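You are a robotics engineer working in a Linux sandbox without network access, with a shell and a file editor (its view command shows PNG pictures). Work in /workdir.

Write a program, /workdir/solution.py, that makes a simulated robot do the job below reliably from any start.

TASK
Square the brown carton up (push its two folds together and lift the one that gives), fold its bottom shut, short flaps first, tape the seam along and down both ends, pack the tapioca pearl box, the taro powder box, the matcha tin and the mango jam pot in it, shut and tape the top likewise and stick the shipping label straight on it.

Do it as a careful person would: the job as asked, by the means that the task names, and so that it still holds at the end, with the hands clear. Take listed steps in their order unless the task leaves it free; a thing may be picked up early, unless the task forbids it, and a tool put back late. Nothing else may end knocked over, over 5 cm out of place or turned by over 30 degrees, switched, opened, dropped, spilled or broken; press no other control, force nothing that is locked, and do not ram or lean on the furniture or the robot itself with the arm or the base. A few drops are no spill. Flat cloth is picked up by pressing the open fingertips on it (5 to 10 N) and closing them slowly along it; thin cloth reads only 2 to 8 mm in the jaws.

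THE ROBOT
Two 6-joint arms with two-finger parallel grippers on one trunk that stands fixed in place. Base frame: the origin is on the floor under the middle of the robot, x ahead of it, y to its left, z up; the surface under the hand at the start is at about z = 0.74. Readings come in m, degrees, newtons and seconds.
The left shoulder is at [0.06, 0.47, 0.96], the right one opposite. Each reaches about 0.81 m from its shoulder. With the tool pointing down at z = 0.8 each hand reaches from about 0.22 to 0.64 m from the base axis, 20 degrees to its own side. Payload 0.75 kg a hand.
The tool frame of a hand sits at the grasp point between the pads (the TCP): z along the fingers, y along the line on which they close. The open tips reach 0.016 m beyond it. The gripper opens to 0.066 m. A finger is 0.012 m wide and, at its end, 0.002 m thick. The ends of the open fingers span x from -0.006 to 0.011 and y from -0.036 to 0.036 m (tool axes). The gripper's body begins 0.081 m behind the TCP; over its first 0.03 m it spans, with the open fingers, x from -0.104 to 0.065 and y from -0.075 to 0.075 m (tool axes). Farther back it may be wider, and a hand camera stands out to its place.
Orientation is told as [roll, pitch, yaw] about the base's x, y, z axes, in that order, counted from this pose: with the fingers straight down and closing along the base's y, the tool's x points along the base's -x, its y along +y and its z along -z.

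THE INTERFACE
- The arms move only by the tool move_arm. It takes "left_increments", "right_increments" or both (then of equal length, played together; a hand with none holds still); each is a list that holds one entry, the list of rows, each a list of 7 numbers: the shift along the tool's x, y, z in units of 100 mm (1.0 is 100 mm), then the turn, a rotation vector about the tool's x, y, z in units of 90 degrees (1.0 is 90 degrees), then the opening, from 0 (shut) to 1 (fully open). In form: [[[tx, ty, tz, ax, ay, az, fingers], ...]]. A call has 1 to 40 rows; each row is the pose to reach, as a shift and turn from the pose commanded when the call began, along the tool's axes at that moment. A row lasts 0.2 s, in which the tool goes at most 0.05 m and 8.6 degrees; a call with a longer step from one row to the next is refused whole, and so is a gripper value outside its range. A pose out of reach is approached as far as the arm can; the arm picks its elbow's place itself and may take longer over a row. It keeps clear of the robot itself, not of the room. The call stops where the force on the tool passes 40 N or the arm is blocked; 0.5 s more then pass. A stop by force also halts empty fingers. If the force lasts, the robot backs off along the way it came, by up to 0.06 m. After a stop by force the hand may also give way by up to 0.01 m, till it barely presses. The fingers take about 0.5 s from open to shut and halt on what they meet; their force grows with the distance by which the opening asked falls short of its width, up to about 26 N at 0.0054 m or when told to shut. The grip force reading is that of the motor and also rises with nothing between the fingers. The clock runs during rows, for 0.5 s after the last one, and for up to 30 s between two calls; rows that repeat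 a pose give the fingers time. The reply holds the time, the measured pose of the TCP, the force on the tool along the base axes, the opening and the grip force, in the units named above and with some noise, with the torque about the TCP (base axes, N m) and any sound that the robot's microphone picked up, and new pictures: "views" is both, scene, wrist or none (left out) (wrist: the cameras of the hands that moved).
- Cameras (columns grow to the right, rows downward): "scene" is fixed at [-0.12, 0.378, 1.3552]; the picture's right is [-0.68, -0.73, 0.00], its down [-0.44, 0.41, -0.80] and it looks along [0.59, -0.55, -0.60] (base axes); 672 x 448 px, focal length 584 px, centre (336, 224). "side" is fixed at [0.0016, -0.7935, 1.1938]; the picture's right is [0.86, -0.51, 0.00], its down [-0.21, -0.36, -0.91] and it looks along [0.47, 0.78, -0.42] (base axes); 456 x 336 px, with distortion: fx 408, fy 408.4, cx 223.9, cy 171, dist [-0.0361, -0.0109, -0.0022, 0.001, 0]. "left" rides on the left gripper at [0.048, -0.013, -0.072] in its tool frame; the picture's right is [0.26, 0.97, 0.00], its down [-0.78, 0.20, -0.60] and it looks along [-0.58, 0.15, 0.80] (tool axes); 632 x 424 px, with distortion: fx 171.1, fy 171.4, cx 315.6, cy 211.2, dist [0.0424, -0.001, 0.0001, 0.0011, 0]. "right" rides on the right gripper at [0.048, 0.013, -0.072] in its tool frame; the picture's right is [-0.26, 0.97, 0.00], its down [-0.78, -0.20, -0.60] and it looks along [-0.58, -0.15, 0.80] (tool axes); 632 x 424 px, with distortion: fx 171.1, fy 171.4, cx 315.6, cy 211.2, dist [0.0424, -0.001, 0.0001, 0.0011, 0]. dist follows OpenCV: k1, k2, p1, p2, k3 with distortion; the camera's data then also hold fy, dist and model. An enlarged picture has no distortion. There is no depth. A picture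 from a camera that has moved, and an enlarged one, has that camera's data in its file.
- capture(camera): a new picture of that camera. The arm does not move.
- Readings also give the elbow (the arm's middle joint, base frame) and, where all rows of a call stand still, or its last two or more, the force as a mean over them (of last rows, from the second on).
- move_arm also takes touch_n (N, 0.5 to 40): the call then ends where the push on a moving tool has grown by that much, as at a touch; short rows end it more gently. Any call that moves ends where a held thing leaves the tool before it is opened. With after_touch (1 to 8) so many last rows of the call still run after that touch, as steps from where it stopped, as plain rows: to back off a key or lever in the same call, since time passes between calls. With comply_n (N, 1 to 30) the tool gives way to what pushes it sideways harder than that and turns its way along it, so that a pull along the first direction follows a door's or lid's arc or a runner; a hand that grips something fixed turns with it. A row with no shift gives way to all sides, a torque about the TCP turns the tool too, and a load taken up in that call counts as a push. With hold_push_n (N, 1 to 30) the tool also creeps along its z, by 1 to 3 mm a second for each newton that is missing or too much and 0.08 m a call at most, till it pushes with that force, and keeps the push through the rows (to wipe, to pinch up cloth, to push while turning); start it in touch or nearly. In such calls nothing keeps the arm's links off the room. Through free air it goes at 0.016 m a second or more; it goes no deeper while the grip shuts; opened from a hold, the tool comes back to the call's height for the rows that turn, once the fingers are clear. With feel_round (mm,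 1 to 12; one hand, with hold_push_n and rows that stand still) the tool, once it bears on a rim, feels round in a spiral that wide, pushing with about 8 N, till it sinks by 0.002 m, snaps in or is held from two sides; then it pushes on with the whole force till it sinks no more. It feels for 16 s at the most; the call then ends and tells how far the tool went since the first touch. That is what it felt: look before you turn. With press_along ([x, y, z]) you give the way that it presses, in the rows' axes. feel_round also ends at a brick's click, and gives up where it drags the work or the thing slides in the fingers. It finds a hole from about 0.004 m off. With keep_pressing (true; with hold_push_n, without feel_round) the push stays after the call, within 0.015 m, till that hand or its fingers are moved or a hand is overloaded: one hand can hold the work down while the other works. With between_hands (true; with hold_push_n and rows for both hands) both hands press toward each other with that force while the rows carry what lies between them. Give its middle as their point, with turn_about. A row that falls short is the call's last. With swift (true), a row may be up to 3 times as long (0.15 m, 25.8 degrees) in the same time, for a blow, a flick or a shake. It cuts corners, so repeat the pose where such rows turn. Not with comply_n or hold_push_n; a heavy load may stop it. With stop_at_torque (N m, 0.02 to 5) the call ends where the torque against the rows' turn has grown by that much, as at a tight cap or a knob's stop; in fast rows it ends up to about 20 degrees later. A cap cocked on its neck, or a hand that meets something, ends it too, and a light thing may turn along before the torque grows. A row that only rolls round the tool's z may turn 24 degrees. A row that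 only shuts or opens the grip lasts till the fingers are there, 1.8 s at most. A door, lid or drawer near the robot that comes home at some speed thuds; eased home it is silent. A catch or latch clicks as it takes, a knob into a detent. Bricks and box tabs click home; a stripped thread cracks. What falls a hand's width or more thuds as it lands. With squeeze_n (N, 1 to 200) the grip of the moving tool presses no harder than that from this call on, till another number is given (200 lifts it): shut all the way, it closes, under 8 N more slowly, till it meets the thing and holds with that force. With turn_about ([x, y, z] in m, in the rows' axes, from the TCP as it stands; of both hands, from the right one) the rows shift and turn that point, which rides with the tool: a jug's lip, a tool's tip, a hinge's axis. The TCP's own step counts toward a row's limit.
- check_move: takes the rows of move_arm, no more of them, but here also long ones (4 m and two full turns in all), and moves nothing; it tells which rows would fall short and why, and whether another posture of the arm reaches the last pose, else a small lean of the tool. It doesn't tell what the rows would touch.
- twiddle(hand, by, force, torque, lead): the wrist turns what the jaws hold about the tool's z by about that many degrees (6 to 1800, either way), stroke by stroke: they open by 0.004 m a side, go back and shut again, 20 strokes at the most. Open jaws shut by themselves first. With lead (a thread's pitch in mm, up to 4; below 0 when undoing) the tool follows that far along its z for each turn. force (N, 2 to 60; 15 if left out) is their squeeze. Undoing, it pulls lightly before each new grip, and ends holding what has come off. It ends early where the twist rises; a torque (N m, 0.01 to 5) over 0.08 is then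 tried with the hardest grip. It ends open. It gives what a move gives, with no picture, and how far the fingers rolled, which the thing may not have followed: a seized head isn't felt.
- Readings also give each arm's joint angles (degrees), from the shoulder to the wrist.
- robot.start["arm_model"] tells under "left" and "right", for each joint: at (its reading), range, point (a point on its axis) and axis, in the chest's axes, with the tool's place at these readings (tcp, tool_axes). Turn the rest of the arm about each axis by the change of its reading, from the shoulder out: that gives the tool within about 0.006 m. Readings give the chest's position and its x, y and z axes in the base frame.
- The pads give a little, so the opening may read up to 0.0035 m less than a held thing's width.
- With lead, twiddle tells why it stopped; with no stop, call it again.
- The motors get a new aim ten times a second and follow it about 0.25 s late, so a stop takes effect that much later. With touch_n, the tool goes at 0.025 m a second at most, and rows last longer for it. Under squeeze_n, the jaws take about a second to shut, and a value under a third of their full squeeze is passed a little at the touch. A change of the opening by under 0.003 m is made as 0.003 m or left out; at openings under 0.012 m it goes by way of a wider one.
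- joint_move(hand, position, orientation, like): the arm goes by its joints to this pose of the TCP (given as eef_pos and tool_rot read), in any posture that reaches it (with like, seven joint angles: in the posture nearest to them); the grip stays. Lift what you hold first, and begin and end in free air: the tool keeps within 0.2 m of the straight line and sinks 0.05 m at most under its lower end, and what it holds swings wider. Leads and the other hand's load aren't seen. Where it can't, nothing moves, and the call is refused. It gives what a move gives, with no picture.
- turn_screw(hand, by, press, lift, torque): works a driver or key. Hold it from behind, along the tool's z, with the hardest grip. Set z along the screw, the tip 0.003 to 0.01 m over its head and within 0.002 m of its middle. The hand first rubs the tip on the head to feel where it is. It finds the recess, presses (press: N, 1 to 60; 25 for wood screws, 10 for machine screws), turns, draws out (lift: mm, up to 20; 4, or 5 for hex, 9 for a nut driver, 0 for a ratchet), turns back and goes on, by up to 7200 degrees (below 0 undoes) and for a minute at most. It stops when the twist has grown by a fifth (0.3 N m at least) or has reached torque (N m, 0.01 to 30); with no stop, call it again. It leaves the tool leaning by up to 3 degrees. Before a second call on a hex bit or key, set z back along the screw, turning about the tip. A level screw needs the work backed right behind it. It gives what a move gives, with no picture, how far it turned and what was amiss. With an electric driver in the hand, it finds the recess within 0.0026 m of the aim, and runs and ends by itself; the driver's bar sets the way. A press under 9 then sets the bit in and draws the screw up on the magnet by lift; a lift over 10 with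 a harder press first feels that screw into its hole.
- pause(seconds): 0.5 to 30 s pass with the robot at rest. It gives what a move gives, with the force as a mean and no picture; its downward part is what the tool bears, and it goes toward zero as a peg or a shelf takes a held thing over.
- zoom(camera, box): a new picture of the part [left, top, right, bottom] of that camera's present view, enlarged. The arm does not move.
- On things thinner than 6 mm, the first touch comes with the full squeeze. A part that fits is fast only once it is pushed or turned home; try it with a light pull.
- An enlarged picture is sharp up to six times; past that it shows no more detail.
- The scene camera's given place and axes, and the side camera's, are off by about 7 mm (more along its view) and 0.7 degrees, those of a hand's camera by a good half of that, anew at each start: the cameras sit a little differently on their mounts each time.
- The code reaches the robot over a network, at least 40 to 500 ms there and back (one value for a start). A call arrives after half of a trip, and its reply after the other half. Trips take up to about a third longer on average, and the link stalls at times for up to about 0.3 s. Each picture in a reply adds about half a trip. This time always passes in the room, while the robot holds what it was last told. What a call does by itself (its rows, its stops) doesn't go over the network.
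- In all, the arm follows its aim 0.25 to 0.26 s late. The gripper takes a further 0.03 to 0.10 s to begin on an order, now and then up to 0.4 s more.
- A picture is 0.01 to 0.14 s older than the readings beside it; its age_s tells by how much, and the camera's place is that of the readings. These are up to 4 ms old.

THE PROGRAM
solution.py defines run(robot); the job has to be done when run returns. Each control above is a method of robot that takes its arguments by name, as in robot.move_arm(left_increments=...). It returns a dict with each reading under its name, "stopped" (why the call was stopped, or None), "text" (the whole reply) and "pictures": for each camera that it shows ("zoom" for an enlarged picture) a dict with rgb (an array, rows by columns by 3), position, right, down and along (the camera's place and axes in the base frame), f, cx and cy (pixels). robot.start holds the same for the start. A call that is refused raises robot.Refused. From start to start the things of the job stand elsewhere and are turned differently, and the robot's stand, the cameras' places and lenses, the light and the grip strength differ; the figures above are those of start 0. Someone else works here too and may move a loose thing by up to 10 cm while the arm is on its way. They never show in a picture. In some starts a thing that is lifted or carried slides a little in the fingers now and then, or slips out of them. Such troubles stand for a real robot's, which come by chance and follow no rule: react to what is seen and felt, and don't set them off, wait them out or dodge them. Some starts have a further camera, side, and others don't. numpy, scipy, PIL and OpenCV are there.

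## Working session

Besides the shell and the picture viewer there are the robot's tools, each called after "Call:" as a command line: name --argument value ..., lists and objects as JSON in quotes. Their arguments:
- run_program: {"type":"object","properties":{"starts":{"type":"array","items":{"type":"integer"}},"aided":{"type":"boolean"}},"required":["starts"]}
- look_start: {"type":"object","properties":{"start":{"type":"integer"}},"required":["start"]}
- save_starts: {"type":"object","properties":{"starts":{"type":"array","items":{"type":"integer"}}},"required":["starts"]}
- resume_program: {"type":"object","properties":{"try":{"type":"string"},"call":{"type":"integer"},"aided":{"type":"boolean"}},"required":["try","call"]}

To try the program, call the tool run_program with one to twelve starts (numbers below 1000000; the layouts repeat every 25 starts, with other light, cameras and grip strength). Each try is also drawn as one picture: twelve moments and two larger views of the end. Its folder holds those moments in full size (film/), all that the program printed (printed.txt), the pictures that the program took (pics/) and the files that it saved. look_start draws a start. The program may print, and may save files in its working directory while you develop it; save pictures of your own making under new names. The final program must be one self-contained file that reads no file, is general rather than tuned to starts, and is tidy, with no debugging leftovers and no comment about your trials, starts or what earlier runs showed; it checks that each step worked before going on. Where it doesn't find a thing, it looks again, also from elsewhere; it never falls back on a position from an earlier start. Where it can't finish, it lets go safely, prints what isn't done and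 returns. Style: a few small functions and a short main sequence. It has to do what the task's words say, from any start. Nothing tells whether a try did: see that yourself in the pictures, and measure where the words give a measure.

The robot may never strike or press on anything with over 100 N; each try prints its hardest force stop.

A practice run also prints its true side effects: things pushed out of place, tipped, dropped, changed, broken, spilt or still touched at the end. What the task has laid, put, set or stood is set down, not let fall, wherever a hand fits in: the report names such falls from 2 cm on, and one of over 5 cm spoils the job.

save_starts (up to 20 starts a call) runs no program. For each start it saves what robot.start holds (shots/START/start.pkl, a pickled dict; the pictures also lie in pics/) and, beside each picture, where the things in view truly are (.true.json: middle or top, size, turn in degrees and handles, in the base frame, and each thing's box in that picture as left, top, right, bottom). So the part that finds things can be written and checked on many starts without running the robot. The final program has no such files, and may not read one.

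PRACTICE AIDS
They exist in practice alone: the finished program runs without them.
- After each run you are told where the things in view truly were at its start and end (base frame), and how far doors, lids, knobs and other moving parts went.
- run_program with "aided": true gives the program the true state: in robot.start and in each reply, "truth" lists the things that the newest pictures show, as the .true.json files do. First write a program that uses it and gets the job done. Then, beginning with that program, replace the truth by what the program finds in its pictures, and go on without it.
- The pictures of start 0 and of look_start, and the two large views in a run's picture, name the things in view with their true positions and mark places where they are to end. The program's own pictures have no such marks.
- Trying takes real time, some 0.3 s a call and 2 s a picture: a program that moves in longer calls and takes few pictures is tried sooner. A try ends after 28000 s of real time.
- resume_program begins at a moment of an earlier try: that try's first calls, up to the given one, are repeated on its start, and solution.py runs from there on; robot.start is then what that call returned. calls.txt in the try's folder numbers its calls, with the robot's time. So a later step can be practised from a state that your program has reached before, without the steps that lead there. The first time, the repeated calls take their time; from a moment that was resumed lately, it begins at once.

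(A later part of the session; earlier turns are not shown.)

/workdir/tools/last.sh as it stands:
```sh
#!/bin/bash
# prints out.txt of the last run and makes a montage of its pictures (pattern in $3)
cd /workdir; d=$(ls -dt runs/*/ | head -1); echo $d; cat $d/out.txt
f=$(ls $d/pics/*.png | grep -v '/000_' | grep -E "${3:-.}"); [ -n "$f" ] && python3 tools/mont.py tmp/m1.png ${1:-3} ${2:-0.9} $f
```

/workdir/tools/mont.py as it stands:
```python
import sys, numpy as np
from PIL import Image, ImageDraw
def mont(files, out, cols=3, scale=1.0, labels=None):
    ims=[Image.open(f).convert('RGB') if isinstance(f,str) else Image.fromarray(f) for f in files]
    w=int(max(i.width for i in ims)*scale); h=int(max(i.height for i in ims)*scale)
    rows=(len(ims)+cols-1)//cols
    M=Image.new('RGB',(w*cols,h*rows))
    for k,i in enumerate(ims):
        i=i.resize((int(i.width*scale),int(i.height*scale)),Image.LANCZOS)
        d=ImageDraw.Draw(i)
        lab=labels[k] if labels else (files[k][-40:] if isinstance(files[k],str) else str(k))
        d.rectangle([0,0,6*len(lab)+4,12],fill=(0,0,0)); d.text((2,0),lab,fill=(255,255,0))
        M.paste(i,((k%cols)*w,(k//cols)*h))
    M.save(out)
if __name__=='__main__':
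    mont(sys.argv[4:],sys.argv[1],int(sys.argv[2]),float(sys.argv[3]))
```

Call:
resume_program --try "045_start9" --call 152 --aided true

```text
start 9: the program ran to its end; ended at 395 s after 26 calls; force stops 0; side effects: parcel front bottom is still touched; parcel gun is still touched; picture: runs/046_start9/film.png
truly, at the start (base frame, m): brown carton middle [0.39, -0.105, 0.742], turned -90.0 degrees; tapioca pearl box middle [0.25, 0.088, 0.76], turned -162.0 degrees; brown carton inside top [0.345, -0.105, 0.828], turned -90.0 degrees; taro powder box middle [0.399, 0.269, 0.758], turned 6.0 degrees; matcha tin middle [0.445, 0.09, 0.76], turned -90.0 degrees; mango jam pot middle [0.379, 0.181, 0.76], turned -120.0 degrees; shipping label middle [0.555, 0.14, 0.815], turned -90.0 degrees; brown carton left bottom flap middle [0.3, -0.07, 0.749], turned to 0.0 degrees (shut 90.0, open 0.0); brown carton front bottom flap middle [0.296, -0.105, 0.742], turned to 0.0 degrees (shut 90.0, open 0.0); brown carton left wall middle [0.39, -0.07, 0.749], turned to 2.0 degrees (shut 90.0, open 0.0); label feeder middle [0.581, 0.14, 0.777], turned -90.0 degrees; brown carton back bottom flap middle [0.296, -0.275, 0.752], turned to 0.0 degrees (shut 90.0, open 0.0); brown carton left top flap middle [0.48, -0.07, 0.749], turned to 0.0 degrees (shut 90.0, open 0.0); brown carton back wall middle [0.39, -0.275, 0.752], turned to 178.0 degrees (shut 90.0, open 0.0); brown carton front top flap middle [0.484, -0.105, 0.742], turned to 0.0 degrees (shut 90.0, open 0.0); brown carton right bottom flap middle [0.3, -0.31, 0.745], turned to -0.0 degrees (shut 90.0, open 0.0)
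truly, at the end (base frame, m): brown carton middle [0.434, -0.073, 0.876], turned 161.0 degrees; tapioca pearl box middle [0.25, 0.088, 0.76], turned -162.0 degrees; brown carton inside top [0.406, -0.155, 0.921], turned 161.0 degrees; taro powder box middle [0.399, 0.269, 0.758], turned 6.0 degrees; matcha tin middle [0.445, 0.09, 0.76], turned -90.0 degrees; mango jam pot middle [0.379, 0.181, 0.76], turned -120.0 degrees; shipping label middle [0.555, 0.14, 0.815], turned -90.0 degrees; brown carton front bottom flap middle [0.42, -0.114, 0.927], turned to 90.3 degrees (shut 90.0, open 0.0); red tape gun middle [0.232, -0.115, 1.008], turned -38.0 degrees; brown carton left bottom flap middle [0.479, -0.18, 0.923], turned to 90.3 degrees (shut 90.0, open 0.0); brown carton right bottom flap middle [0.33, -0.129, 0.923], turned to 90.4 degrees (shut 90.0, open 0.0); brown carton back bottom flap middle [0.389, -0.195, 0.927], turned to 90.3 degrees (shut 90.0, open 0.0); brown carton right wall middle [0.289, -0.115, 0.876], turned to 89.1 degrees (shut 90.0, open 0.0); brown carton left wall middle [0.52, -0.194, 0.876], turned to 89.1 degrees (shut 90.0, open 0.0); brown carton front top flap middle [0.434, -0.072, 0.783], turned to -1.3 degrees (shut 90.0, open 0.0); brown carton back wall middle [0.375, -0.236, 0.876], turned to 90.9 degrees (shut 90.0, open 0.0)
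truly, parts that move: brown carton left bottom flap turns from 90 (shut) to 0 (open) degrees: 0 at the start, 0 to 92 on the way, 90.3 at the end; brown carton front bottom flap turns from 90 (shut) to 0 (open) degrees: 0 at the start, 0 to 90.4 on the way, 90.3 at the end; brown carton left wall turns from 90 (shut) to 0 (open) degrees: 2 at the start, 2 to 89.1 on the way, 89.1 at the end; brown carton back bottom flap turns from 90 (shut) to 0 (open) degrees: 0 at the start, 0 to 90.4 on the way, 90.3 at the end; brown carton left top flap turns from 90 (shut) to 0 (open) degrees: 0 at the start, 0 to 0 on the way, 0 at the end; brown carton back wall turns from 90 (shut) to 0 (open) degrees: 178 at the start, 90.9 to 178 on the way, 90.9 at the end; brown carton front top flap turns from 90 (shut) to 0 (open) degrees: 0 at the start, -4.4 to 0 on the way, -1.3 at the end; brown carton right bottom flap turns from 90 (shut) to 0 (open) degrees: -0 at the start, -0 to 92.9 on the way, 90.4 at the end
```

```bash
cd /workdir; tools/last.sh 3 0.7 'zoom|left'
```

```text
runs/046_start9/
sag 16.885546014118205 [ 0.0355 -0.0004 -0.0092]
[156] hold l [ 0.428 -0.087  0.941] err [-1 -2  4] [-0.4  0.1  0.2] F [-3.   1.7 19.3] w 0.0658 q [ 41  54  47  71  64 -94]
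[157] TEXT heard: rip, rip, rip, rip
   top roller [-106.   -1.   13.] slip [ 1.  0. -0.] 0 3 F [-0.1 -1.1  2.2] w 0.0219
     bbf=90.3 btf=4.8 fbf=90.3 lbf=90.5 rbf=90.5 rw=89.1 | C [0.435, -0.071, 0.876] 161.0 90
   edge roller [-120.   -1.   13.] slip [ 1.  0. -2.] -2 2 F [-2.6  0.7  6.7] w 0.0219
     bbf=90.3 btf=4.8 fbf=90.3 lbf=90.5 rbf=90.5 rw=89.1 | C [0.435, -0.071, 0.876] 161.0 90
[161] TEXT heard: rip
   down roller [-82.  -3.  11.] slip [ 2. -4. -2.] -3 11 F [-0.8  2.3  8.3] w 0.0262
     bbf=90.3 btf=4.8 fbf=90.3 lbf=90.5 rbf=90.5 rw=89.1 | C [0.435, -0.072, 0.876] 161.0 90
   tilt50 roller [-73.  -5.  12.] slip [ 2. -3. -3.] -4 12 F [-1.3  1.2  3.9] w 0.0269
     bbf=90.3 btf=4.8 fbf=90.3 lbf=90.5 rbf=90.5 rw=89.1 | C [0.435, -0.072, 0.876] 161.0 90
   tilt58 roller [-69.  -4.  12.] slip [-0. -4. -3.] -4 13 F [-1.5  0.8  7.8] w 0.0274
     bbf=90.3 btf=4.8 fbf=90.3 lbf=90.5 rbf=90.5 rw=89.1 | C [0.435, -0.072, 0.876] 161.0 90
   tilt66 roller [-63.  -6.  12.] slip [ 0. -6. -4.] -6 14 F [-1.7  0.2  9.4] w 0.0279
     bbf=90.3 btf=4.8 fbf=90.3 lbf=90.5 rbf=90.5 rw=89.1 | C [0.435, -0.072, 0.876] 161.0 90
   tilt75 roller [-55.  -6.  12.] slip [-0. -5. -4.] -8 15 F [-1.3  0.4 13.8] w 0.0284
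     bbf=90.3 btf=4.8 fbf=90.3 lbf=90.5 rbf=90.5 rw=89.1 | C [0.435, -0.072, 0.876] 161.0 90
[175] TEXT heard: snap
   off roller [-199.  -26.  -67.] slip [ 9.  3. 10.] -4 -4 F [ 1.2 -0.5 -2.8] w 0.0211
     bbf=90.3 btf=4.8 fbf=90.3 lbf=90.4 rbf=90.5 rw=89.1 | C [0.434, -0.073, 0.876] 161.0 90
```

View /workdir/tmp/m1.png

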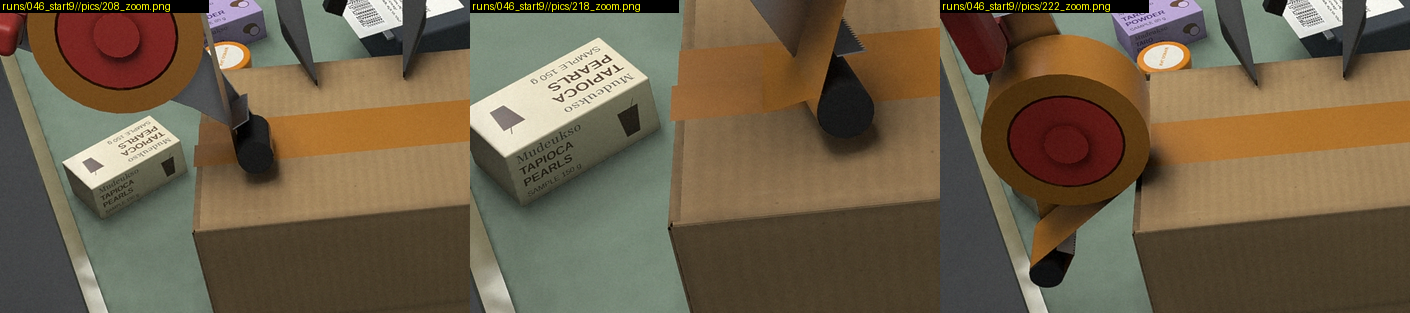

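```bash
cd /workdir && cat src/a_motion.py
```

```text
import cv2
import numpy as np
from scipy.ndimage import map_coordinates
from scipy.optimize import least_squares
from scipy.spatial.transform import Rotation

X, Y, Z = np.eye(3)
TABLE = 0.74
DOWN = np.diag([-1.0, 1.0, -1.0])       # fingers straight down, closing along y
TIP = 0.016                             # from the grasp point to the fingertips
OPEN = 0.066


class Failed(Exception):
    """A step did not work."""


# ---------------------------------------------------------------- geometry

def vec(*v):
    return np.array(v, float)


def unit(v):
    return np.asarray(v, float) / np.linalg.norm(v)


def wrap(degrees, period=360):
    return (degrees + period / 2) % period - period / 2


def turn(axis, degrees):
    a = np.radians(degrees)
    k = np.array([[0, -axis[2], axis[1]], [axis[2], 0, -axis[0]], [-axis[1], axis[0], 0]])
    return np.eye(3) + np.sin(a) * k + (1 - np.cos(a)) * k @ k


def rotvec(rot):
    return Rotation.from_matrix(rot).as_rotvec()


def rotmat(v):
    return Rotation.from_rotvec(v).as_matrix()


def heading(v):
    return np.degrees(np.arctan2(v[1], v[0]))


def level(azimuth):
    return turn(Z, azimuth)[:, 0]


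def tool(azimuth, lean=0.0, roll=0.0):
    """Fingers leaning from straight down toward an azimuth; at roll 0 the camera is underneath."""
    return turn(Z, azimuth) @ turn(Y, -lean) @ DOWN @ turn(Z, roll)


def between(starts, ends, step):
    """Even steps from each start pose to its end pose; a radian of turn counts as 0.25 m."""
    legs = [(p0, r0, p1 - p0, rotvec(r1 @ r0.T)) for (p0, r0), (p1, r1) in zip(starts, ends)]
    length = max(max(np.linalg.norm(shift), 0.25 * np.linalg.norm(spin)) for *_, shift, spin in legs)
    count = max(1, int(np.ceil(length / step)))
    return [[(pos + t * shift, rotmat(t * spin) @ rot) for pos, rot, shift, spin in legs]
            for t in np.arange(1, count + 1) / count]


# ---------------------------------------------------------------- arms

SHOULDER = {'left': vec(0.06, 0.47, 0.96), 'right': vec(0.06, -0.47, 0.96)}
UPPER, KINK, FORE, HAND = 0.3059, 11.31, 0.3, 0.1997
LIMITS = np.array([[-175, 175], [-104, 70], [20, 178], [-175, 175], [5, 126], [-175, 175]])
FLANGE = np.array([[0, 0, 1], [0, 1, 0], [-1, 0, 0.0]])
DROOP = vec(0, 0.15, 0.09, 0.2, 0.2, 0)             # degrees per N m of the arm's weight
STIFFNESS = vec(1.2, 5.5, 5.5, 1.2, 1.2, 0.15)       # N m per degree
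FRICTION = vec(0.14, 0.8, 0.5, 0.3, 0.3, 0.2)       # degrees by which a joint stops short
LEVERS = np.radians([0.3, 0.3, 0.25, 0.15, 0.15, 0.15])     # metres of travel per degree, roughly
GRIPPER = [(0, -0.055, -0.085, 0.026), (0, 0, -0.09, 0.034), (0, 0.055, -0.085, 0.026), (0.05, 0, -0.075, 0.022),
           (-0.085, 0, -0.105, 0.032), (-0.045, 0, -0.125, 0.025), (0, 0, -0.14, 0.036)]
FINGER = [(0.002, 0.009, 0.007), (0.007, -0.012, 0.012), (0.015, -0.042, 0.02)]


def chain(side, q):
    """Forward kinematics: points and axes of the joints, and the tool's position and axes."""
    s = -1 if side == 'left' else 1
    waist = turn(Z, s * q[0])
    elbow = SHOULDER[side] + UPPER * (waist @ turn(Y, q[1] + KINK))[:, 2]
    fore = waist @ turn(Y, q[1] + q[2] - 90) @ turn(X, s * q[3])
    wrist = elbow + FORE * fore[:, 0]
    hand = fore @ turn(Y, q[4]) @ turn(X, s * q[5])
    points = np.array([SHOULDER[side], SHOULDER[side], elbow, wrist, wrist, wrist])
    axes = np.array([s * Z, waist[:, 1], waist[:, 1], s * fore[:, 0], fore[:, 1], s * hand[:, 0]])
    return points, axes, wrist + HAND * hand[:, 0], hand @ FLANGE


def posture(side, pos, rot):
    """Inverse kinematics, with the arm stretched if the pose is too far."""
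    s = -1 if side == 'left' else 1
    w = pos - HAND * rot[:, 2] - SHOULDER[side]
    d = np.clip(np.linalg.norm(w), 0.02, UPPER + FORE)
    lift = np.arccos(min(1, (UPPER ** 2 + d * d - FORE ** 2) / (2 * UPPER * d)))
    q1 = np.degrees(np.arctan2(np.hypot(w[0], w[1]), w[2]) - lift) - KINK
    q2 = np.degrees(np.arccos(min(1, (d * d - UPPER ** 2 - FORE ** 2) / (2 * UPPER * FORE)))) + KINK
    m = (turn(Z, heading(w)) @ turn(Y, q1 + q2 - 90)).T @ rot @ FLANGE.T
    q3, q4, q5 = np.degrees([np.arctan2(m[1, 0], -m[2, 0]), np.arccos(np.clip(m[0, 0], -1, 1)),
                             np.arctan2(m[0, 1], m[0, 2])])
    return vec(s * heading(w), q1, q2, s * q3, q4, s * q5)


def margin(q):
    """Degrees left to the nearest end of a joint's range."""
    return min((q - LIMITS[:, 0]).min(), (LIMITS[:, 1] - q).min())


def weight_torques(side, q):
    points, axes, _, rot = chain(side, q)
    shoulder, elbow, wrist = points[1:4]
    masses = [(0.8, 0.3 * shoulder + 0.7 * elbow, 1), (0.73, 0.38 * elbow + 0.62 * wrist, 2),
              (0.87, wrist + 0.1 * rot[:, 2] - 0.017 * rot[:, 0], 5)]
    return sum((np.cross(c - points, -9.8 * m * Z) * axes).sum(1) * (np.arange(6) <= last)
               for m, c, last in masses)


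def balls(side, q, width, load=()):
    """The forearm, the hand and its load as balls: rows of x, y, z, radius."""
    points, _, pos, rot = chain(side, q)
    fingers = [(0, s * (width / 2 + out), z, r) for s in (-1, 1) for out, z, r in FINGER]
    hand = np.array(GRIPPER + fingers + list(load))
    hand[:, :3] = pos + hand[:, :3] @ rot.T
    return np.vstack([hand, np.column_stack([np.linspace(points[2], points[3], 7), np.full(7, 0.04)])])


def box(centre, axes, size):
    return np.asarray(centre, float), axes, np.asarray(size) / 2


FIXTURES = [box((0.5, 0, TABLE - 0.1), np.eye(3), (2, 3, 0.2)),         # the table
            box((0, 0, 0.66), np.eye(3), (0.34, 1.24, 0.38))]           # the robot's stand


class Room:
    """Boxes and balls to keep clear of."""

    def __init__(self, boxes, others):
        self.centres, self.axes, self.halves = map(np.array, zip(*boxes))
        self.others = others

    def clearance(self, own):
        over = np.abs(np.einsum('bkj,kji->bki', own[:, None, :3] - self.centres, self.axes)) - self.halves
        to_boxes = np.linalg.norm(np.maximum(over, 0), axis=2) + np.minimum(over.max(2), 0)
        to_others = np.linalg.norm(own[:, None, :3] - self.others[:, :3], axis=2) - self.others[:, 3]
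        return (np.minimum(to_boxes.min(1), to_others.min(1)) - own[:, 3]).min()


def route(clearance, start, goal):
    """Joint angles along a short way that keeps clear, by way of up to two random postures."""
    def steps(corners):
        return np.vstack([np.linspace(a, b, 2 + int(np.abs(b - a) @ LEVERS / 0.035))[1:]
                          for a, b in zip(corners, corners[1:])])

    def free(way):
        ends = [(start, clearance(start)), (goal, clearance(goal))]
        return all(clearance(q) > min(0.03, *(c - 0.003 + 0.15 * np.abs(q - end) @ LEVERS for end, c in ends))
                   for q in way[random.permutation(len(way))])

    if margin(goal) < 0:
        raise Failed('a pose is out of reach')
    random = np.random.default_rng(0)
    if free(steps([start, goal])):
        return steps([start, goal])
    for spread in (8, 14, 20, 30, 45):
        ways = []
        for count in (1, 2) * 120:
            vias = [start + (goal - start) * t + spread * (random.normal(size=6) - vec(0, 0.7, 0.3, 0, 0, 0))
                    for t in np.sort(random.random(count))]
            if min(map(margin, vias)) > 8:
                ways.append(steps([start, *vias, goal]))
        for way in sorted(ways, key=len):
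            if free(way):
                return way
    raise Failed('there is no free way for an arm')


class Arm:
    """One arm. Its poses are true poses: the joints' offsets, droop and friction are allowed for."""

    def __init__(self, side, reading):
        self.side = side
        self.offset = np.zeros(6)           # true minus read joint angles
        self.mount = np.zeros(6)            # true minus given camera pose, in the tool's axes
        self.slack = np.zeros(6)            # the way in which each joint moved last
        self.load = []                      # balls round the thing in the hand
        self.weight = 0.0, np.zeros(3)      # its weight and its middle, in the tool's axes
        self.point = TIP * Z                # where the tool pushes, in its own axes
        self.read(reading)
        self.grip = 1.0
        self.restart()

    def read(self, reading):
        self.q = np.delete(reading[self.side + '_joint angles'], 2)
        self.width = reading[self.side + '_width']
        self.force = np.array(reading[self.side + '_wrist_force'])

    def pose(self):
        return chain(self.side, self.q + self.offset)[2:]

    def restart(self):
        """Go on from where the arm is."""
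        self.push = np.zeros(3)             # the force that the tool is to exert
        self.aim = self.pose()
        self.aim_q = self.q + self.offset
        self.sent = self.command(self.aim_q)

    def command(self, q):
        points, axes, pos, rot = chain(self.side, q)
        weight, middle = self.weight
        torques = sum((np.cross(pos + rot @ at - points, force) * axes).sum(1)
                      for at, force in ((self.point, self.push), (middle, weight * Z)))
        motor = (q - self.offset - DROOP * weight_torques(self.side, q) + FRICTION * self.slack
                 + torques / STIFFNESS)
        return chain(self.side, motor)[2:]

    def advance(self, pos, rot):
        """Make a pose the aim and give the command that leads there."""
        q = posture(self.side, pos, rot)
        self.slack = np.clip(self.slack + wrap(q - self.aim_q) / 0.4, -1, 1)
        self.aim, self.aim_q = (pos, rot), q
        return self.command(q)


class Rig:
    """The robot: moves its arms and takes pictures."""

    def __init__(self, robot):
        self.robot = robot
        self.left, self.right = Arm('left', robot.start), Arm('right', robot.start)
        self.things = {}                    # name: boxes that the arms keep clear of

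    def call(self, name, **arguments):
        reply = getattr(self.robot, name)(**arguments)
        if 'left_width' in reply:
            self.left.read(reply)
            self.right.read(reply)
        return reply

    def other(self, arm):
        return self.left if arm is self.right else self.right

    def travel(self, arm, pos, rot, grip=None, **options):
        """Go through free air, round the things that are known."""
        other = self.other(arm)
        room = Room(FIXTURES + sum(self.things.values(), []), balls(other.side, other.aim_q, other.width))
        way = route(lambda q: room.clearance(balls(arm.side, q, max(arm.width, OPEN * (grip or 0)), arm.load)),
                    arm.aim_q, posture(arm.side, pos, rot))
        return self.move({arm: [(*chain(arm.side, q)[2:], grip) for q in way]}, step=0.035, **options)

    def move(self, paths, step=0.025, **options):
        """Follow {arm: [(position, axes, opening), ...]}; None keeps a value. Gives the last reply."""
        arms = list(paths)
        rows = [[arm.sent + (arm.grip,) for arm in arms]]
        for goals in zip(*paths.values()):
            ends = []
            for arm, (pos, rot, grip) in zip(arms, goals):
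                ends.append((arm.aim[0] if pos is None else pos, arm.aim[1] if rot is None else rot))
                arm.grip = arm.grip if grip is None else grip
            for poses in between([arm.aim for arm in arms], ends, step):
                commands = [arm.advance(*pose) for arm, pose in zip(arms, poses)]
                rows += [[pose + (arm.grip,) for arm, pose in zip(arms, part)]
                         for part in between([row[:2] for row in rows[-1]], commands, 0.035)]
        for first in range(1, len(rows), 40):
            increments = {}
            for arm, part in zip(arms, zip(*rows[first:first + 40])):
                pos, rot = arm.sent
                increments[arm.side + '_increments'] = [[
                    [*(rot.T @ (p - pos) * 10).tolist(), *(rotvec(rot.T @ r) * 2 / np.pi).tolist(), float(g)]
                    for p, r, g in part]]
                arm.sent = part[-1][:2]
            reply = self.call('move_arm', **increments, **options)
            if reply['stopped'] or 'short by' in reply['text']:
                for arm in arms:
                    arm.restart()
                break
        return reply

    def go(self, arm, pos=None, rot=None, grip=None, **options):
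        return self.move({arm: [(pos, rot, grip)]}, **options)
```

```bash
cd /workdir && ls src exp tools && cat src/b_camera.py src/d_steps.py src/z_dev.py
```

```text
exp:
e1.py
e10.py
e11.py
e12.py
e13.py
e14.py
e15.py
e16.py
e17.py
e2.py
e3.py
e4.py
e5.py
e6.py
e7.py
e8.py
e9.py
gunlib.py

src:
a_motion.py
b_camera.py
d_steps.py
z_dev.py

tools:
calib1.py
calib2.py
dev.py
hist.py
last.sh
mk.sh
mont.py
sag.py
tab.py
view.py


# ---------------------------------------------------------------- cameras

def project(cam, points):
    d = np.asarray(points) - cam['position']
    depth = np.maximum(d @ cam['along'], 1e-3)
    x, y = d @ cam['right'] / depth, d @ cam['down'] / depth
    if 'dist' in cam:
        k1, k2, p1, p2, _ = cam['dist']
        r2 = np.minimum(x * x + y * y, 8)
        scale = 1 + k1 * r2 + k2 * r2 * r2
        x, y = (x * scale + 2 * p1 * x * y + p2 * (r2 + 2 * x * x),
                y * scale + p1 * (r2 + 2 * y * y) + 2 * p2 * x * y)
    return np.stack([cam['f'] * x + cam['cx'], cam.get('fy', cam['f']) * y + cam['cy']], -1)


# ---------------------------------------------------------------- the carton's flaps

LENGTH, WIDTH, HEIGHT, FLAP, CARD = 0.24, 0.17, 0.1, 0.0865, 0.0035


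class Place:
    """A level frame. Poses in it are given by the fingertips."""

    def __init__(self, centre, yaw):
        self.centre, self.yaw, self.axes = np.array(centre, float), yaw, turn(Z, yaw)

    def at(self, *point):
        return self.centre + self.axes @ point

    def pose(self, tips, rot, grip=None):
        return self.at(*(tips - TIP * rot[:, 2])), self.axes @ rot, grip


def fold_short_flap(rig, rim, end):
    """Pinch the flap and turn it, which can't skew the carton; then crease it with one finger."""
    arm, upright = rig.right, tool(90, 30)
    hinge = vec(end * LENGTH / 2, 0.03, -CARD)

    def bend(angle):
        return turn(Y, -end * angle)

    def pinch(angle, reach=0.056):
        return rim.pose(hinge + bend(angle) @ vec(end * CARD / 2, 0, reach), bend(angle) @ upright)

    def press(angle, lean=0, width=0.048):
        tips = hinge + bend(angle) @ vec(end * CARD, 0, 0.056) - bend(lean) @ X * end * width / 2
        return rim.pose(tips, bend(lean) @ upright, width / OPEN)

    rig.travel(arm, *pinch(0, 0.11)[:2], 1)
    rig.move({arm: [pinch(0)]}, step=0.012)
    rig.go(arm, grip=0)
    rig.move({arm: [pinch(angle) for angle in range(8, 57, 8)]}, step=0.015)
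    arm.push = rim.axes @ bend(60) @ X * -end * 4
    rig.move({arm: [pinch(57)] + [press(56 + 18 * t ** 0.7, 56 * (1 - t), 0.01 + 0.038 * min(1, 1.3 * t))
                                  for t in np.arange(1, 13) / 12]})
    arm.push = -5 * Z
    rig.move({arm: [press(angle) for angle in range(84, 139, 9)]}, step=0.012)
    rig.call('pause', seconds=12)
    arm.push = 0 * Z
    rig.move({arm: [press(angle) for angle in range(124, 67, -14)]})
    rig.go(arm, arm.aim[0] + 0.1 * Z)


def fold_short_flaps(rig, rim):
    """The left hand bears on the edge of a long flap, so that the carton stays where it is."""
    pos, rot, _ = rim.pose(vec(0, 0.064, FLAP + 0.0065), tool(-90, 85))
    rig.travel(rig.left, pos + 0.03 * Z, rot, 1)
    rig.go(rig.left, pos, step=0.01)
    rig.left.push = -14 * Z
    rig.go(rig.left)
    for end in (-1, 1):
        fold_short_flap(rig, rim, end)
    rig.left.push = 0 * Z
    rig.go(rig.left, pos + 0.03 * Z)


def on_flap(side, angle, gap=CARD, reach=0.06):
    """A point on the outside of the left (1) or right (-1) long flap."""
    return side * WIDTH / 2 * Y + turn(X, side * angle) @ vec(0, side * gap, reach)


def beside(rim, side, *point, **options):
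    return rim.pose(on_flap(side, *point, **options), tool(-90 * side, 70), 1)


def push_long_flap(rig, rim, arm, side):
    """One hand folds the flap while the other takes up its push."""
    other = rig.other(arm)
    for angle in (0, 20, 40, 60, 80, 88):
        push = turn(X, side * angle) @ Y * -side * 7.5 * (angle > 0)
        arm.push, other.push = rim.axes @ push, rim.axes @ Y * -push[1]
        rig.move({arm: [beside(rim, side, angle)], other: [(None, None, None)]}, step=0.008)
    other.push = 0 * Z


def fold_long_flaps(rig, rim):
    """Ends with the left hand holding both flaps shut."""
    left, right = rig.left, rig.right

    def wedge(height, grip):
        return rim.pose(vec(0, -0.008, height), tool(90, 6), grip)

    def astride(angle, gap=CARD):
        rot = tool(-40, 40)
        return rim.pose(on_flap(1, angle, gap) - 0.05 * X - OPEN / 2 * rot[:, 1], rot, 1)

    # The short flaps would jam the first long one: the right fingers spread between them and hold them down.
    rig.travel(left, *beside(rim, 1, 0, 0.03))
    rig.travel(right, *wedge(0.11, 0.5))
    rig.move({right: [wedge(-0.006, 0.5)]}, step=0.015)
    rig.go(right, grip=1)
    rig.move({right: [wedge(-0.02, 1)]}, step=0.005)
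    push_long_flap(rig, rim, left, 1)
    rig.go(right, grip=0.5)
    rig.move({right: [wedge(0.11, 0.5)]})
    rig.travel(right, *beside(rim, -1, 0, 0.03))
    left.push = 0 * Z
    rig.move({left: [beside(rim, 1, *point) for point in
                     ((75,), (60,), (45,), (20, 0.01), (0, 0.02, 0.02), (0, 0.015, -0.012), (0, 0.005, -0.012))]})
    push_long_flap(rig, rim, right, -1)
    right.push = -12 * Z
    rig.move({left: [beside(rim, 1, 0, 0.03, -0.012), beside(rim, 1, 0, 0.025, 0.05), astride(40, 0.02)],
              right: [beside(rim, -1, 90)] * 3})
    left.push = -6 * Z
    rig.move({left: [astride(angle) for angle in range(50, 91, 10)]}, step=0.01)
    left.push, right.push = -18 * Z, 0 * Z
    rig.go(left)
    rig.move({right: [beside(rim, -1, 90, 0.05, 0.01)]})


# ---- DEV
import pickle, traceback, os
np.set_printoptions(precision=4, suppress=True, linewidth=200)
LOG=[]; _out=[]; TRUTH={}; STATES={}
def log(*a): _out.append(' '.join(str(v) for v in a))
_call=Rig.call
def _note(r):
    for t in r.get('truth') or []: TRUTH[t['name'].replace('brown carton ','')]=t
def _devcall(self,name,**k):
    r=_call(self,name,**k); _note(r); self.n=getattr(self,'n',0)+1
    LOG.append(dict(n=self.n,name=name,args=k,reply={a:b for a,b in r.items() if a!='pictures'},arms={a.side:dict(a.__dict__) for a in(self.left,self.right)},things=dict(self.things)))
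    if r.get('stopped'): log(f'[{self.n}] STOP',r['stopped'][:150])
    for l in r['text'].split('\n'):
        if ':' not in l or any(w in l for w in('sound','heard','short','held','left the')):
            if name not in('zoom','capture') and l!=r.get('stopped'): log(f'[{self.n}] TEXT',l[:200])
    return r
Rig.call=_devcall
def show(rig,tag,*arms):
    for a in arms:
        p,R=a.pose()
        log(f'[{rig.n}] {tag} {a.side[0]}',np.round(p,3),'err',np.round((p-a.aim[0])*1e3).astype(int),np.round(np.degrees(rotvec(R@a.aim[1].T)),1),'F',a.force,'w',a.width,'q',np.round(a.q).astype(int))
def angles(tag="",keys=None):
    log('   ',tag,' '.join(''.join(w[0] for w in k.split())+f"={t['now']:.1f}" for k,t in sorted(TRUTH.items()) if 'now' in t and abs(t['now'])>1.6 and k not in('left wall','back wall')),'| C',TRUTH['brown carton']['centre'],TRUTH['brown carton']['yaw'],TRUTH['brown carton']['tilt'])
def snap(rig,cam='scene'): return rig.call('capture',camera=cam)
def resume(rig,run,n):
    L=[e for e in pickle.load(open(f'/workdir/runs/{run}/log.pkl','rb')) if e['n']<=n]
    for a in(rig.left,rig.right): a.__dict__.update(L[-1]['arms'][a.side])
    rig.things=L[-1].get('things',{})
    for e in L: _note(e['reply'])
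    LOG.extend(L); rig.n=n
CAL={9:dict(right=[-0.5,0.2,0.2,1.7,-0.3,-0.8],left=[0.9,0.6,-0.5,-3,0.2,3]),3:dict(right=[0,0,.7,.7,-1.5,-4.3],left=[.6,.9,-.6,-3.1,.9,.2])}
def usecal(rig,s):
    for a in(rig.left,rig.right): a.offset=np.array(CAL[s][a.side],float); a.restart()
def run(robot):
    rig=Rig(robot); rig.n=0; _note(robot.start)
    try: main(rig)
    except Exception: log(traceback.format_exc())
    finally:
        pickle.dump(LOG,open('log.pkl','wb')); open('out.txt','w').write('\n'.join(_out)+'\n')
def zoomat(rig,cam,P,half,pic=None):
    pic=pic or snap(rig,cam)['pictures'][cam]
    H,W=pic['rgb'].shape[:2]; u,v=project(pic,P); hv=half*H/W
    l=np.clip(u-half,0,W-2*half); t=np.clip(v-hv,0,H-2*hv)
    rig.call('zoom',camera=cam,box=[int(x) for x in(l,t,l+2*half,t+2*hv)]); return pic
def carton():
    c=vec(*TRUTH['brown carton']['centre']); c[2]=TABLE
    u=level(TRUTH['brown carton']['yaw']); return c,u,np.cross(Z,u)
tip=lambda p,Rm:p-Rm[:,2]*TIP
def low(Rm,w=.034): return Rm[:,1]*(-np.sign(Rm[2,1]))*w
def frame(z,y):
    z=unit(z); y=unit(y-z*(y@z)); return np.column_stack([np.cross(y,z),y,z])
def trace(side,poses):
    out=[poses[0]]
    for a,b in zip(poses,poses[1:]): out+=[p[0] for p in between([a[:2]],[b[:2]],.03)]
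    return np.array([posture(side,*p[:2]) for p in out])
def score(side,poses,verbose=True):
    t=trace(side,poses); m=min(margin(q) for q in t)
    if verbose: log('plan',side,round(m),'min',t.min(0).round(),'max',t.max(0).round(),'step',np.abs(np.diff(t,axis=0)).max(initial=0).round())
    return m
def truebox(t):
    return box(t['centre'],turn(Z,t['yaw']),t['size'])
def goods(rig):
    for k in('tapioca pearl box','taro powder box','matcha tin','mango jam pot','label feeder'):
        if k in TRUTH: rig.things[k]=[truebox(TRUTH[k])]
    rig.things['board']=[box((.85,-.1,.9),np.eye(3),(.3,.6,.4))]
def standing():
    t=TRUTH; c=(vec(*t['brown carton']['centre'])+vec(*t['back wall']['centre']))/2; c[2]=TABLE
    u=level(t['brown carton']['yaw']); return c,u
def flap(name):
    t=TRUTH[name]; c,u=standing(); h=vec(*t['pivot']); e=unit(vec(*t['axis'][:2],0)); n=np.cross(e,Z)
    if (c-h)@n<0: n=-n
    return h,n,t['now']
def must(r):
    if r['stopped'] or 'short by' in r['text']: raise Failed('stop')
    return r
def clear(side,poses,boxes,load=(),fingers=True):
    """least clearance (mm) of the ball model to each named box"""
    out={}
    for name,bx in boxes.items():
        room=Room([bx],np.array([[9,9,9,0.]])); m=9
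        for p in poses:
            w=(p[2] if len(p)>2 and p[2] is not None else 0)*OPEN
            B=balls(side,posture(side,p[0],p[1]),w,load)
            if not fingers: B=np.delete(B,range(7,13),0)
            m=min(m,room.clearance(B))
        out[name]=int(m*1000)
    return out
STRICT=[True]
_move=Rig.move
def _devmove(self,*a,**k):
    r=_move(self,*a,**k)
    return must(r) if STRICT[0] and 'touch_n' not in k else r
Rig.move=_devmove
def truerim(rig,H):
    snap(rig); c,u=standing(); rim=Place(c+H*Z,wrap(heading(u),180))
    w=max((vec(*TRUTH[k]['centre']) for k in('brown carton','back wall')),key=lambda p:p[1]); rim.centre[:2]=(w-.08675*rim.axes@Y)[:2]
    rig.things['carton']=[box(c+(H+FLAP)/2*Z,rim.axes,(.26,.18,H+FLAP))]; return rim
```

```bash
cd /workdir && cat exp/gunlib.py exp/e15.py exp/e16.py exp/e17.py; cat tools/mk.sh tools/last.sh
```

```text
HINGE=.1865
GRASP=vec(.035,0,-.004); GR=tool(0,35,180); ROLLER=vec(.233,-.032,0)
def gunpose(roller,a,beta):
    b=np.cross(Z,a); u=np.cos(np.radians(beta))*a-np.sin(np.radians(beta))*Z
    G=np.column_stack([u,np.cross(-b,u),-b]); return roller+G@(GRASP-ROLLER),G@GR
def ingun(p): return GR.T@(vec(*p)-GRASP)
def gunerr(rig,tag):
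    snap(rig,'right'); t=TRUTH['red tape gun']; p,Rm=rig.right.pose(); G=Rm@GR.T; o=p-G@GRASP
    log('   gun',tag,'handle',np.round(G.T@(vec(*t['handles'][0])-o)*1e3),'centre',np.round(G.T@(vec(*t['centre'])-o)*1e3))
def take_gun(rig):
    R=rig.right; t=TRUTH['red tape gun']; G=turn(Z,t['yaw']); p=vec(*t['handles'][0])+G@GRASP; Rm=G@GR
    must(rig.travel(R,p+.09*Z,Rm,.8)); gunerr(rig,'before'); f0=R.force; must(rig.go(R,p,step=.012)); gunerr(rig,'at'); rig.go(R,grip=0); show(rig,'gripped',R)
    R.weight=(3.,ingun((.11,.01,0))); nose=p+G@(vec(.24,0,-.029)-GRASP)
    tilt=lambda k:(nose+turn(G@Y,k)@(p-nose),turn(G@Y,k)@Rm,None)
    score('right',[tilt(k) for k in range(0,61,10)])
    rig.go(R,p+.09*Z,step=.012); show(rig,'lifted',R); gunerr(rig,'lifted'); rig.call('pause',seconds=5); gunerr(rig,'5s')
    R.load=[(*ingun(q[:3]),q[3]) for q in((.122,.026,0,.06),(.185,-.015,0,.035),(.222,-.025,0,.033),(-.045,0,0,.022),(0,0,0,.022))]
    R.point=ingun(ROLLER); return p,Rm
def regrasp(rig):
    """in-hand pose from the truth"""
    global GR,GRASP
    snap(rig,'right'); t=TRUTH['red tape gun']; p,Rm=rig.right.pose(); G=Rm@GR.T
    h=vec(*t['handles'][0]); d=G.T@(vec(*t['centre'])-h); k=np.degrees(np.arctan2(-d[2],d[0]))
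    G=G@turn(Y,k); GR=G.T@Rm; GRASP=G.T@(p-h); log('sag',k,GRASP); R=rig.right
    R.weight=(3.,ingun((.11,.01,0))); R.point=ingun(ROLLER)
def rollerat(rig,rim,tag):
    snap(rig,'right'); t=TRUTH['red tape gun']; p,Rm=rig.right.pose(); G=Rm@GR.T
    h=vec(*t['handles'][0]); d=G.T@(vec(*t['centre'])-h); k=np.degrees(np.arctan2(-d[2],d[0])); j=np.degrees(np.arctan2(d[1],d[0]))-10.6
    r=h+G@turn(Y,k)@turn(Z,j)@ROLLER
    log('  ',tag,'roller',np.round(rim.axes.T@(r-rim.centre)*1e3),'slip',np.round(G.T@(h-p)*1e3+GRASP*1e3),round(k),round(j),'F',rig.right.force, 'w',rig.right.width)
def main(rig):
    resume(rig,'042_start9',66); L,R=rig.left,rig.right
    rim=truerim(rig,HINGE); fold_short_flaps(rig,rim); angles('short')
    rim=truerim(rig,HINGE); fold_long_flaps(rig,rim); angles('long'); show(rig,'',L)
    rim=truerim(rig,HINGE); a=rim.axes@X; top=rim.at(0,0,CARD)
    rig.things['carton']=[box(rim.at(0,0,-.093),rim.axes,(.247,.177,.19))]
    take_gun(rig)
    far=top+.1235*a; r=.012
    P=[gunpose(far+.04*a-.05*Z,a,96),gunpose(far+r*a-.05*Z,a,96),gunpose(far+r*Z,a,96),gunpose(top+r*Z,a,90),gunpose(top-.1235*a+r*Z,a,42),gunpose(top-.1355*a-.05*Z,a,42),gunpose(top-.1355*a-.05*Z,a,60)]
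    score('right',P)
    rig.travel(R,*P[0]); show(rig,'ready',R); gunerr(rig,'ready'); zoomat(rig,'scene',far,130); snap(rig,'left')
def main(rig):
    resume(rig,'043_start9',131); L,R=rig.left,rig.right
    c,u=standing(); rim=Place(c+(HINGE+CARD)*Z,wrap(heading(u),180)); a=rim.axes@X
    regrasp(rig); E=.1235+.012
    def run_(pts,push,tag,step=.008):
        R.push=rim.axes@push; rig.move({R:[(*gunpose(rim.at(x,0,z),a,beta),None) for x,z,beta in pts]},step=step); rollerat(rig,rim,tag); angles()
    run_([(E+.015,-.05,94)],0*X,'near')
    run_([(E,-.05,94)],-2*X,'touch',.004)
    run_([(E,0,94)],-2*X+Z,'up')
    run_([(E-.001,.01,94),(E-.008,.018,92),(E-.02,.017,90)],-X+Z,'edge'); zoomat(rig,'scene',rim.at(E,0,0),70)
    run_([(E-.024,.012,90)],-X-3*Z,'down')
    run_([(.07,.012,85)],-1.5*X-4*Z,'top'); run_([(.01,.012,85)],-1.5*X-4*Z,'top'); zoomat(rig,'scene',rim.at(.06,0,0),110)
    L.push=0*Z; rig.go(L); rig.go(L,L.aim[0]+.02*Z,step=.005); angles('released'); zoomat(rig,'scene',rim.at(.0,0,0),130)
    for k,t in TRUTH.items():
        if 'tape' in k: log(t)
def main(rig):
    resume(rig,'045_start9',152); L,R=rig.left,rig.right
    c,u=standing(); rim=Place(c+(HINGE+CARD)*Z,wrap(heading(u),180)); a=rim.axes@X
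    regrasp(rig); E=.1235+.012
    def run_(pts,push,tag,step=.008):
        R.push=rim.axes@push; rig.move({R:[(*gunpose(rim.at(x,0,z),a,beta),None) for x,z,beta in pts]},step=step); rollerat(rig,rim,tag); angles()
    hold=lambda y,z:rim.pose(vec(-.0,y,z),tool(-90,65),1)
    rig.go(L,L.aim[0]+.02*Z+.1*rim.axes@Y); rig.move({L:[hold(.13,.03),hold(.06,.015),hold(.06,0)]},step=.015); L.push=-15*Z; rig.go(L); show(rig,'hold',L)
    run_([(-.06,.012,80),(-.11,.012,45)],-1.5*X-4*Z,'top')
    run_([(-.122,.012,42),(-.132,.009,42),(-E,0,42),(-E,-.008,42)],X-Z,'edge')
    run_([(-E,-.05,42)],3*X-Z,'down'); zoomat(rig,'scene',rim.at(-.1,0,0),130)
    for beta in(50,58,66,75):
        run_([(-E-.026*max(0,np.sin(np.radians(beta))-np.sin(np.radians(48)))-.011*max(0,np.cos(np.radians(48))-np.cos(np.radians(beta))),-.05,beta)],3*X,f'tilt{beta}')
    zoomat(rig,'scene',rim.at(-.12,0,-.03),80)
    run_([(-E-.05,-.06,75)],0*X,'off'); zoomat(rig,'scene',rim.at(-.1,0,0),130)
#!/bin/bash
cd /workdir; cat src/[a-y]_*.py src/z_dev.py "$@" > solution.py; python3 -m py_compile solution.py
#!/bin/bash
# prints out.txt of the last run and makes a montage of its pictures (pattern in $3)
cd /workdir; d=$(ls -dt runs/*/ | head -1); echo $d; cat $d/out.txt
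f=$(ls $d/pics/*.png | grep -v '/000_' | grep -E "${3:-.}"); [ -n "$f" ] && python3 tools/mont.py tmp/m1.png ${1:-3} ${2:-0.9} $f
```

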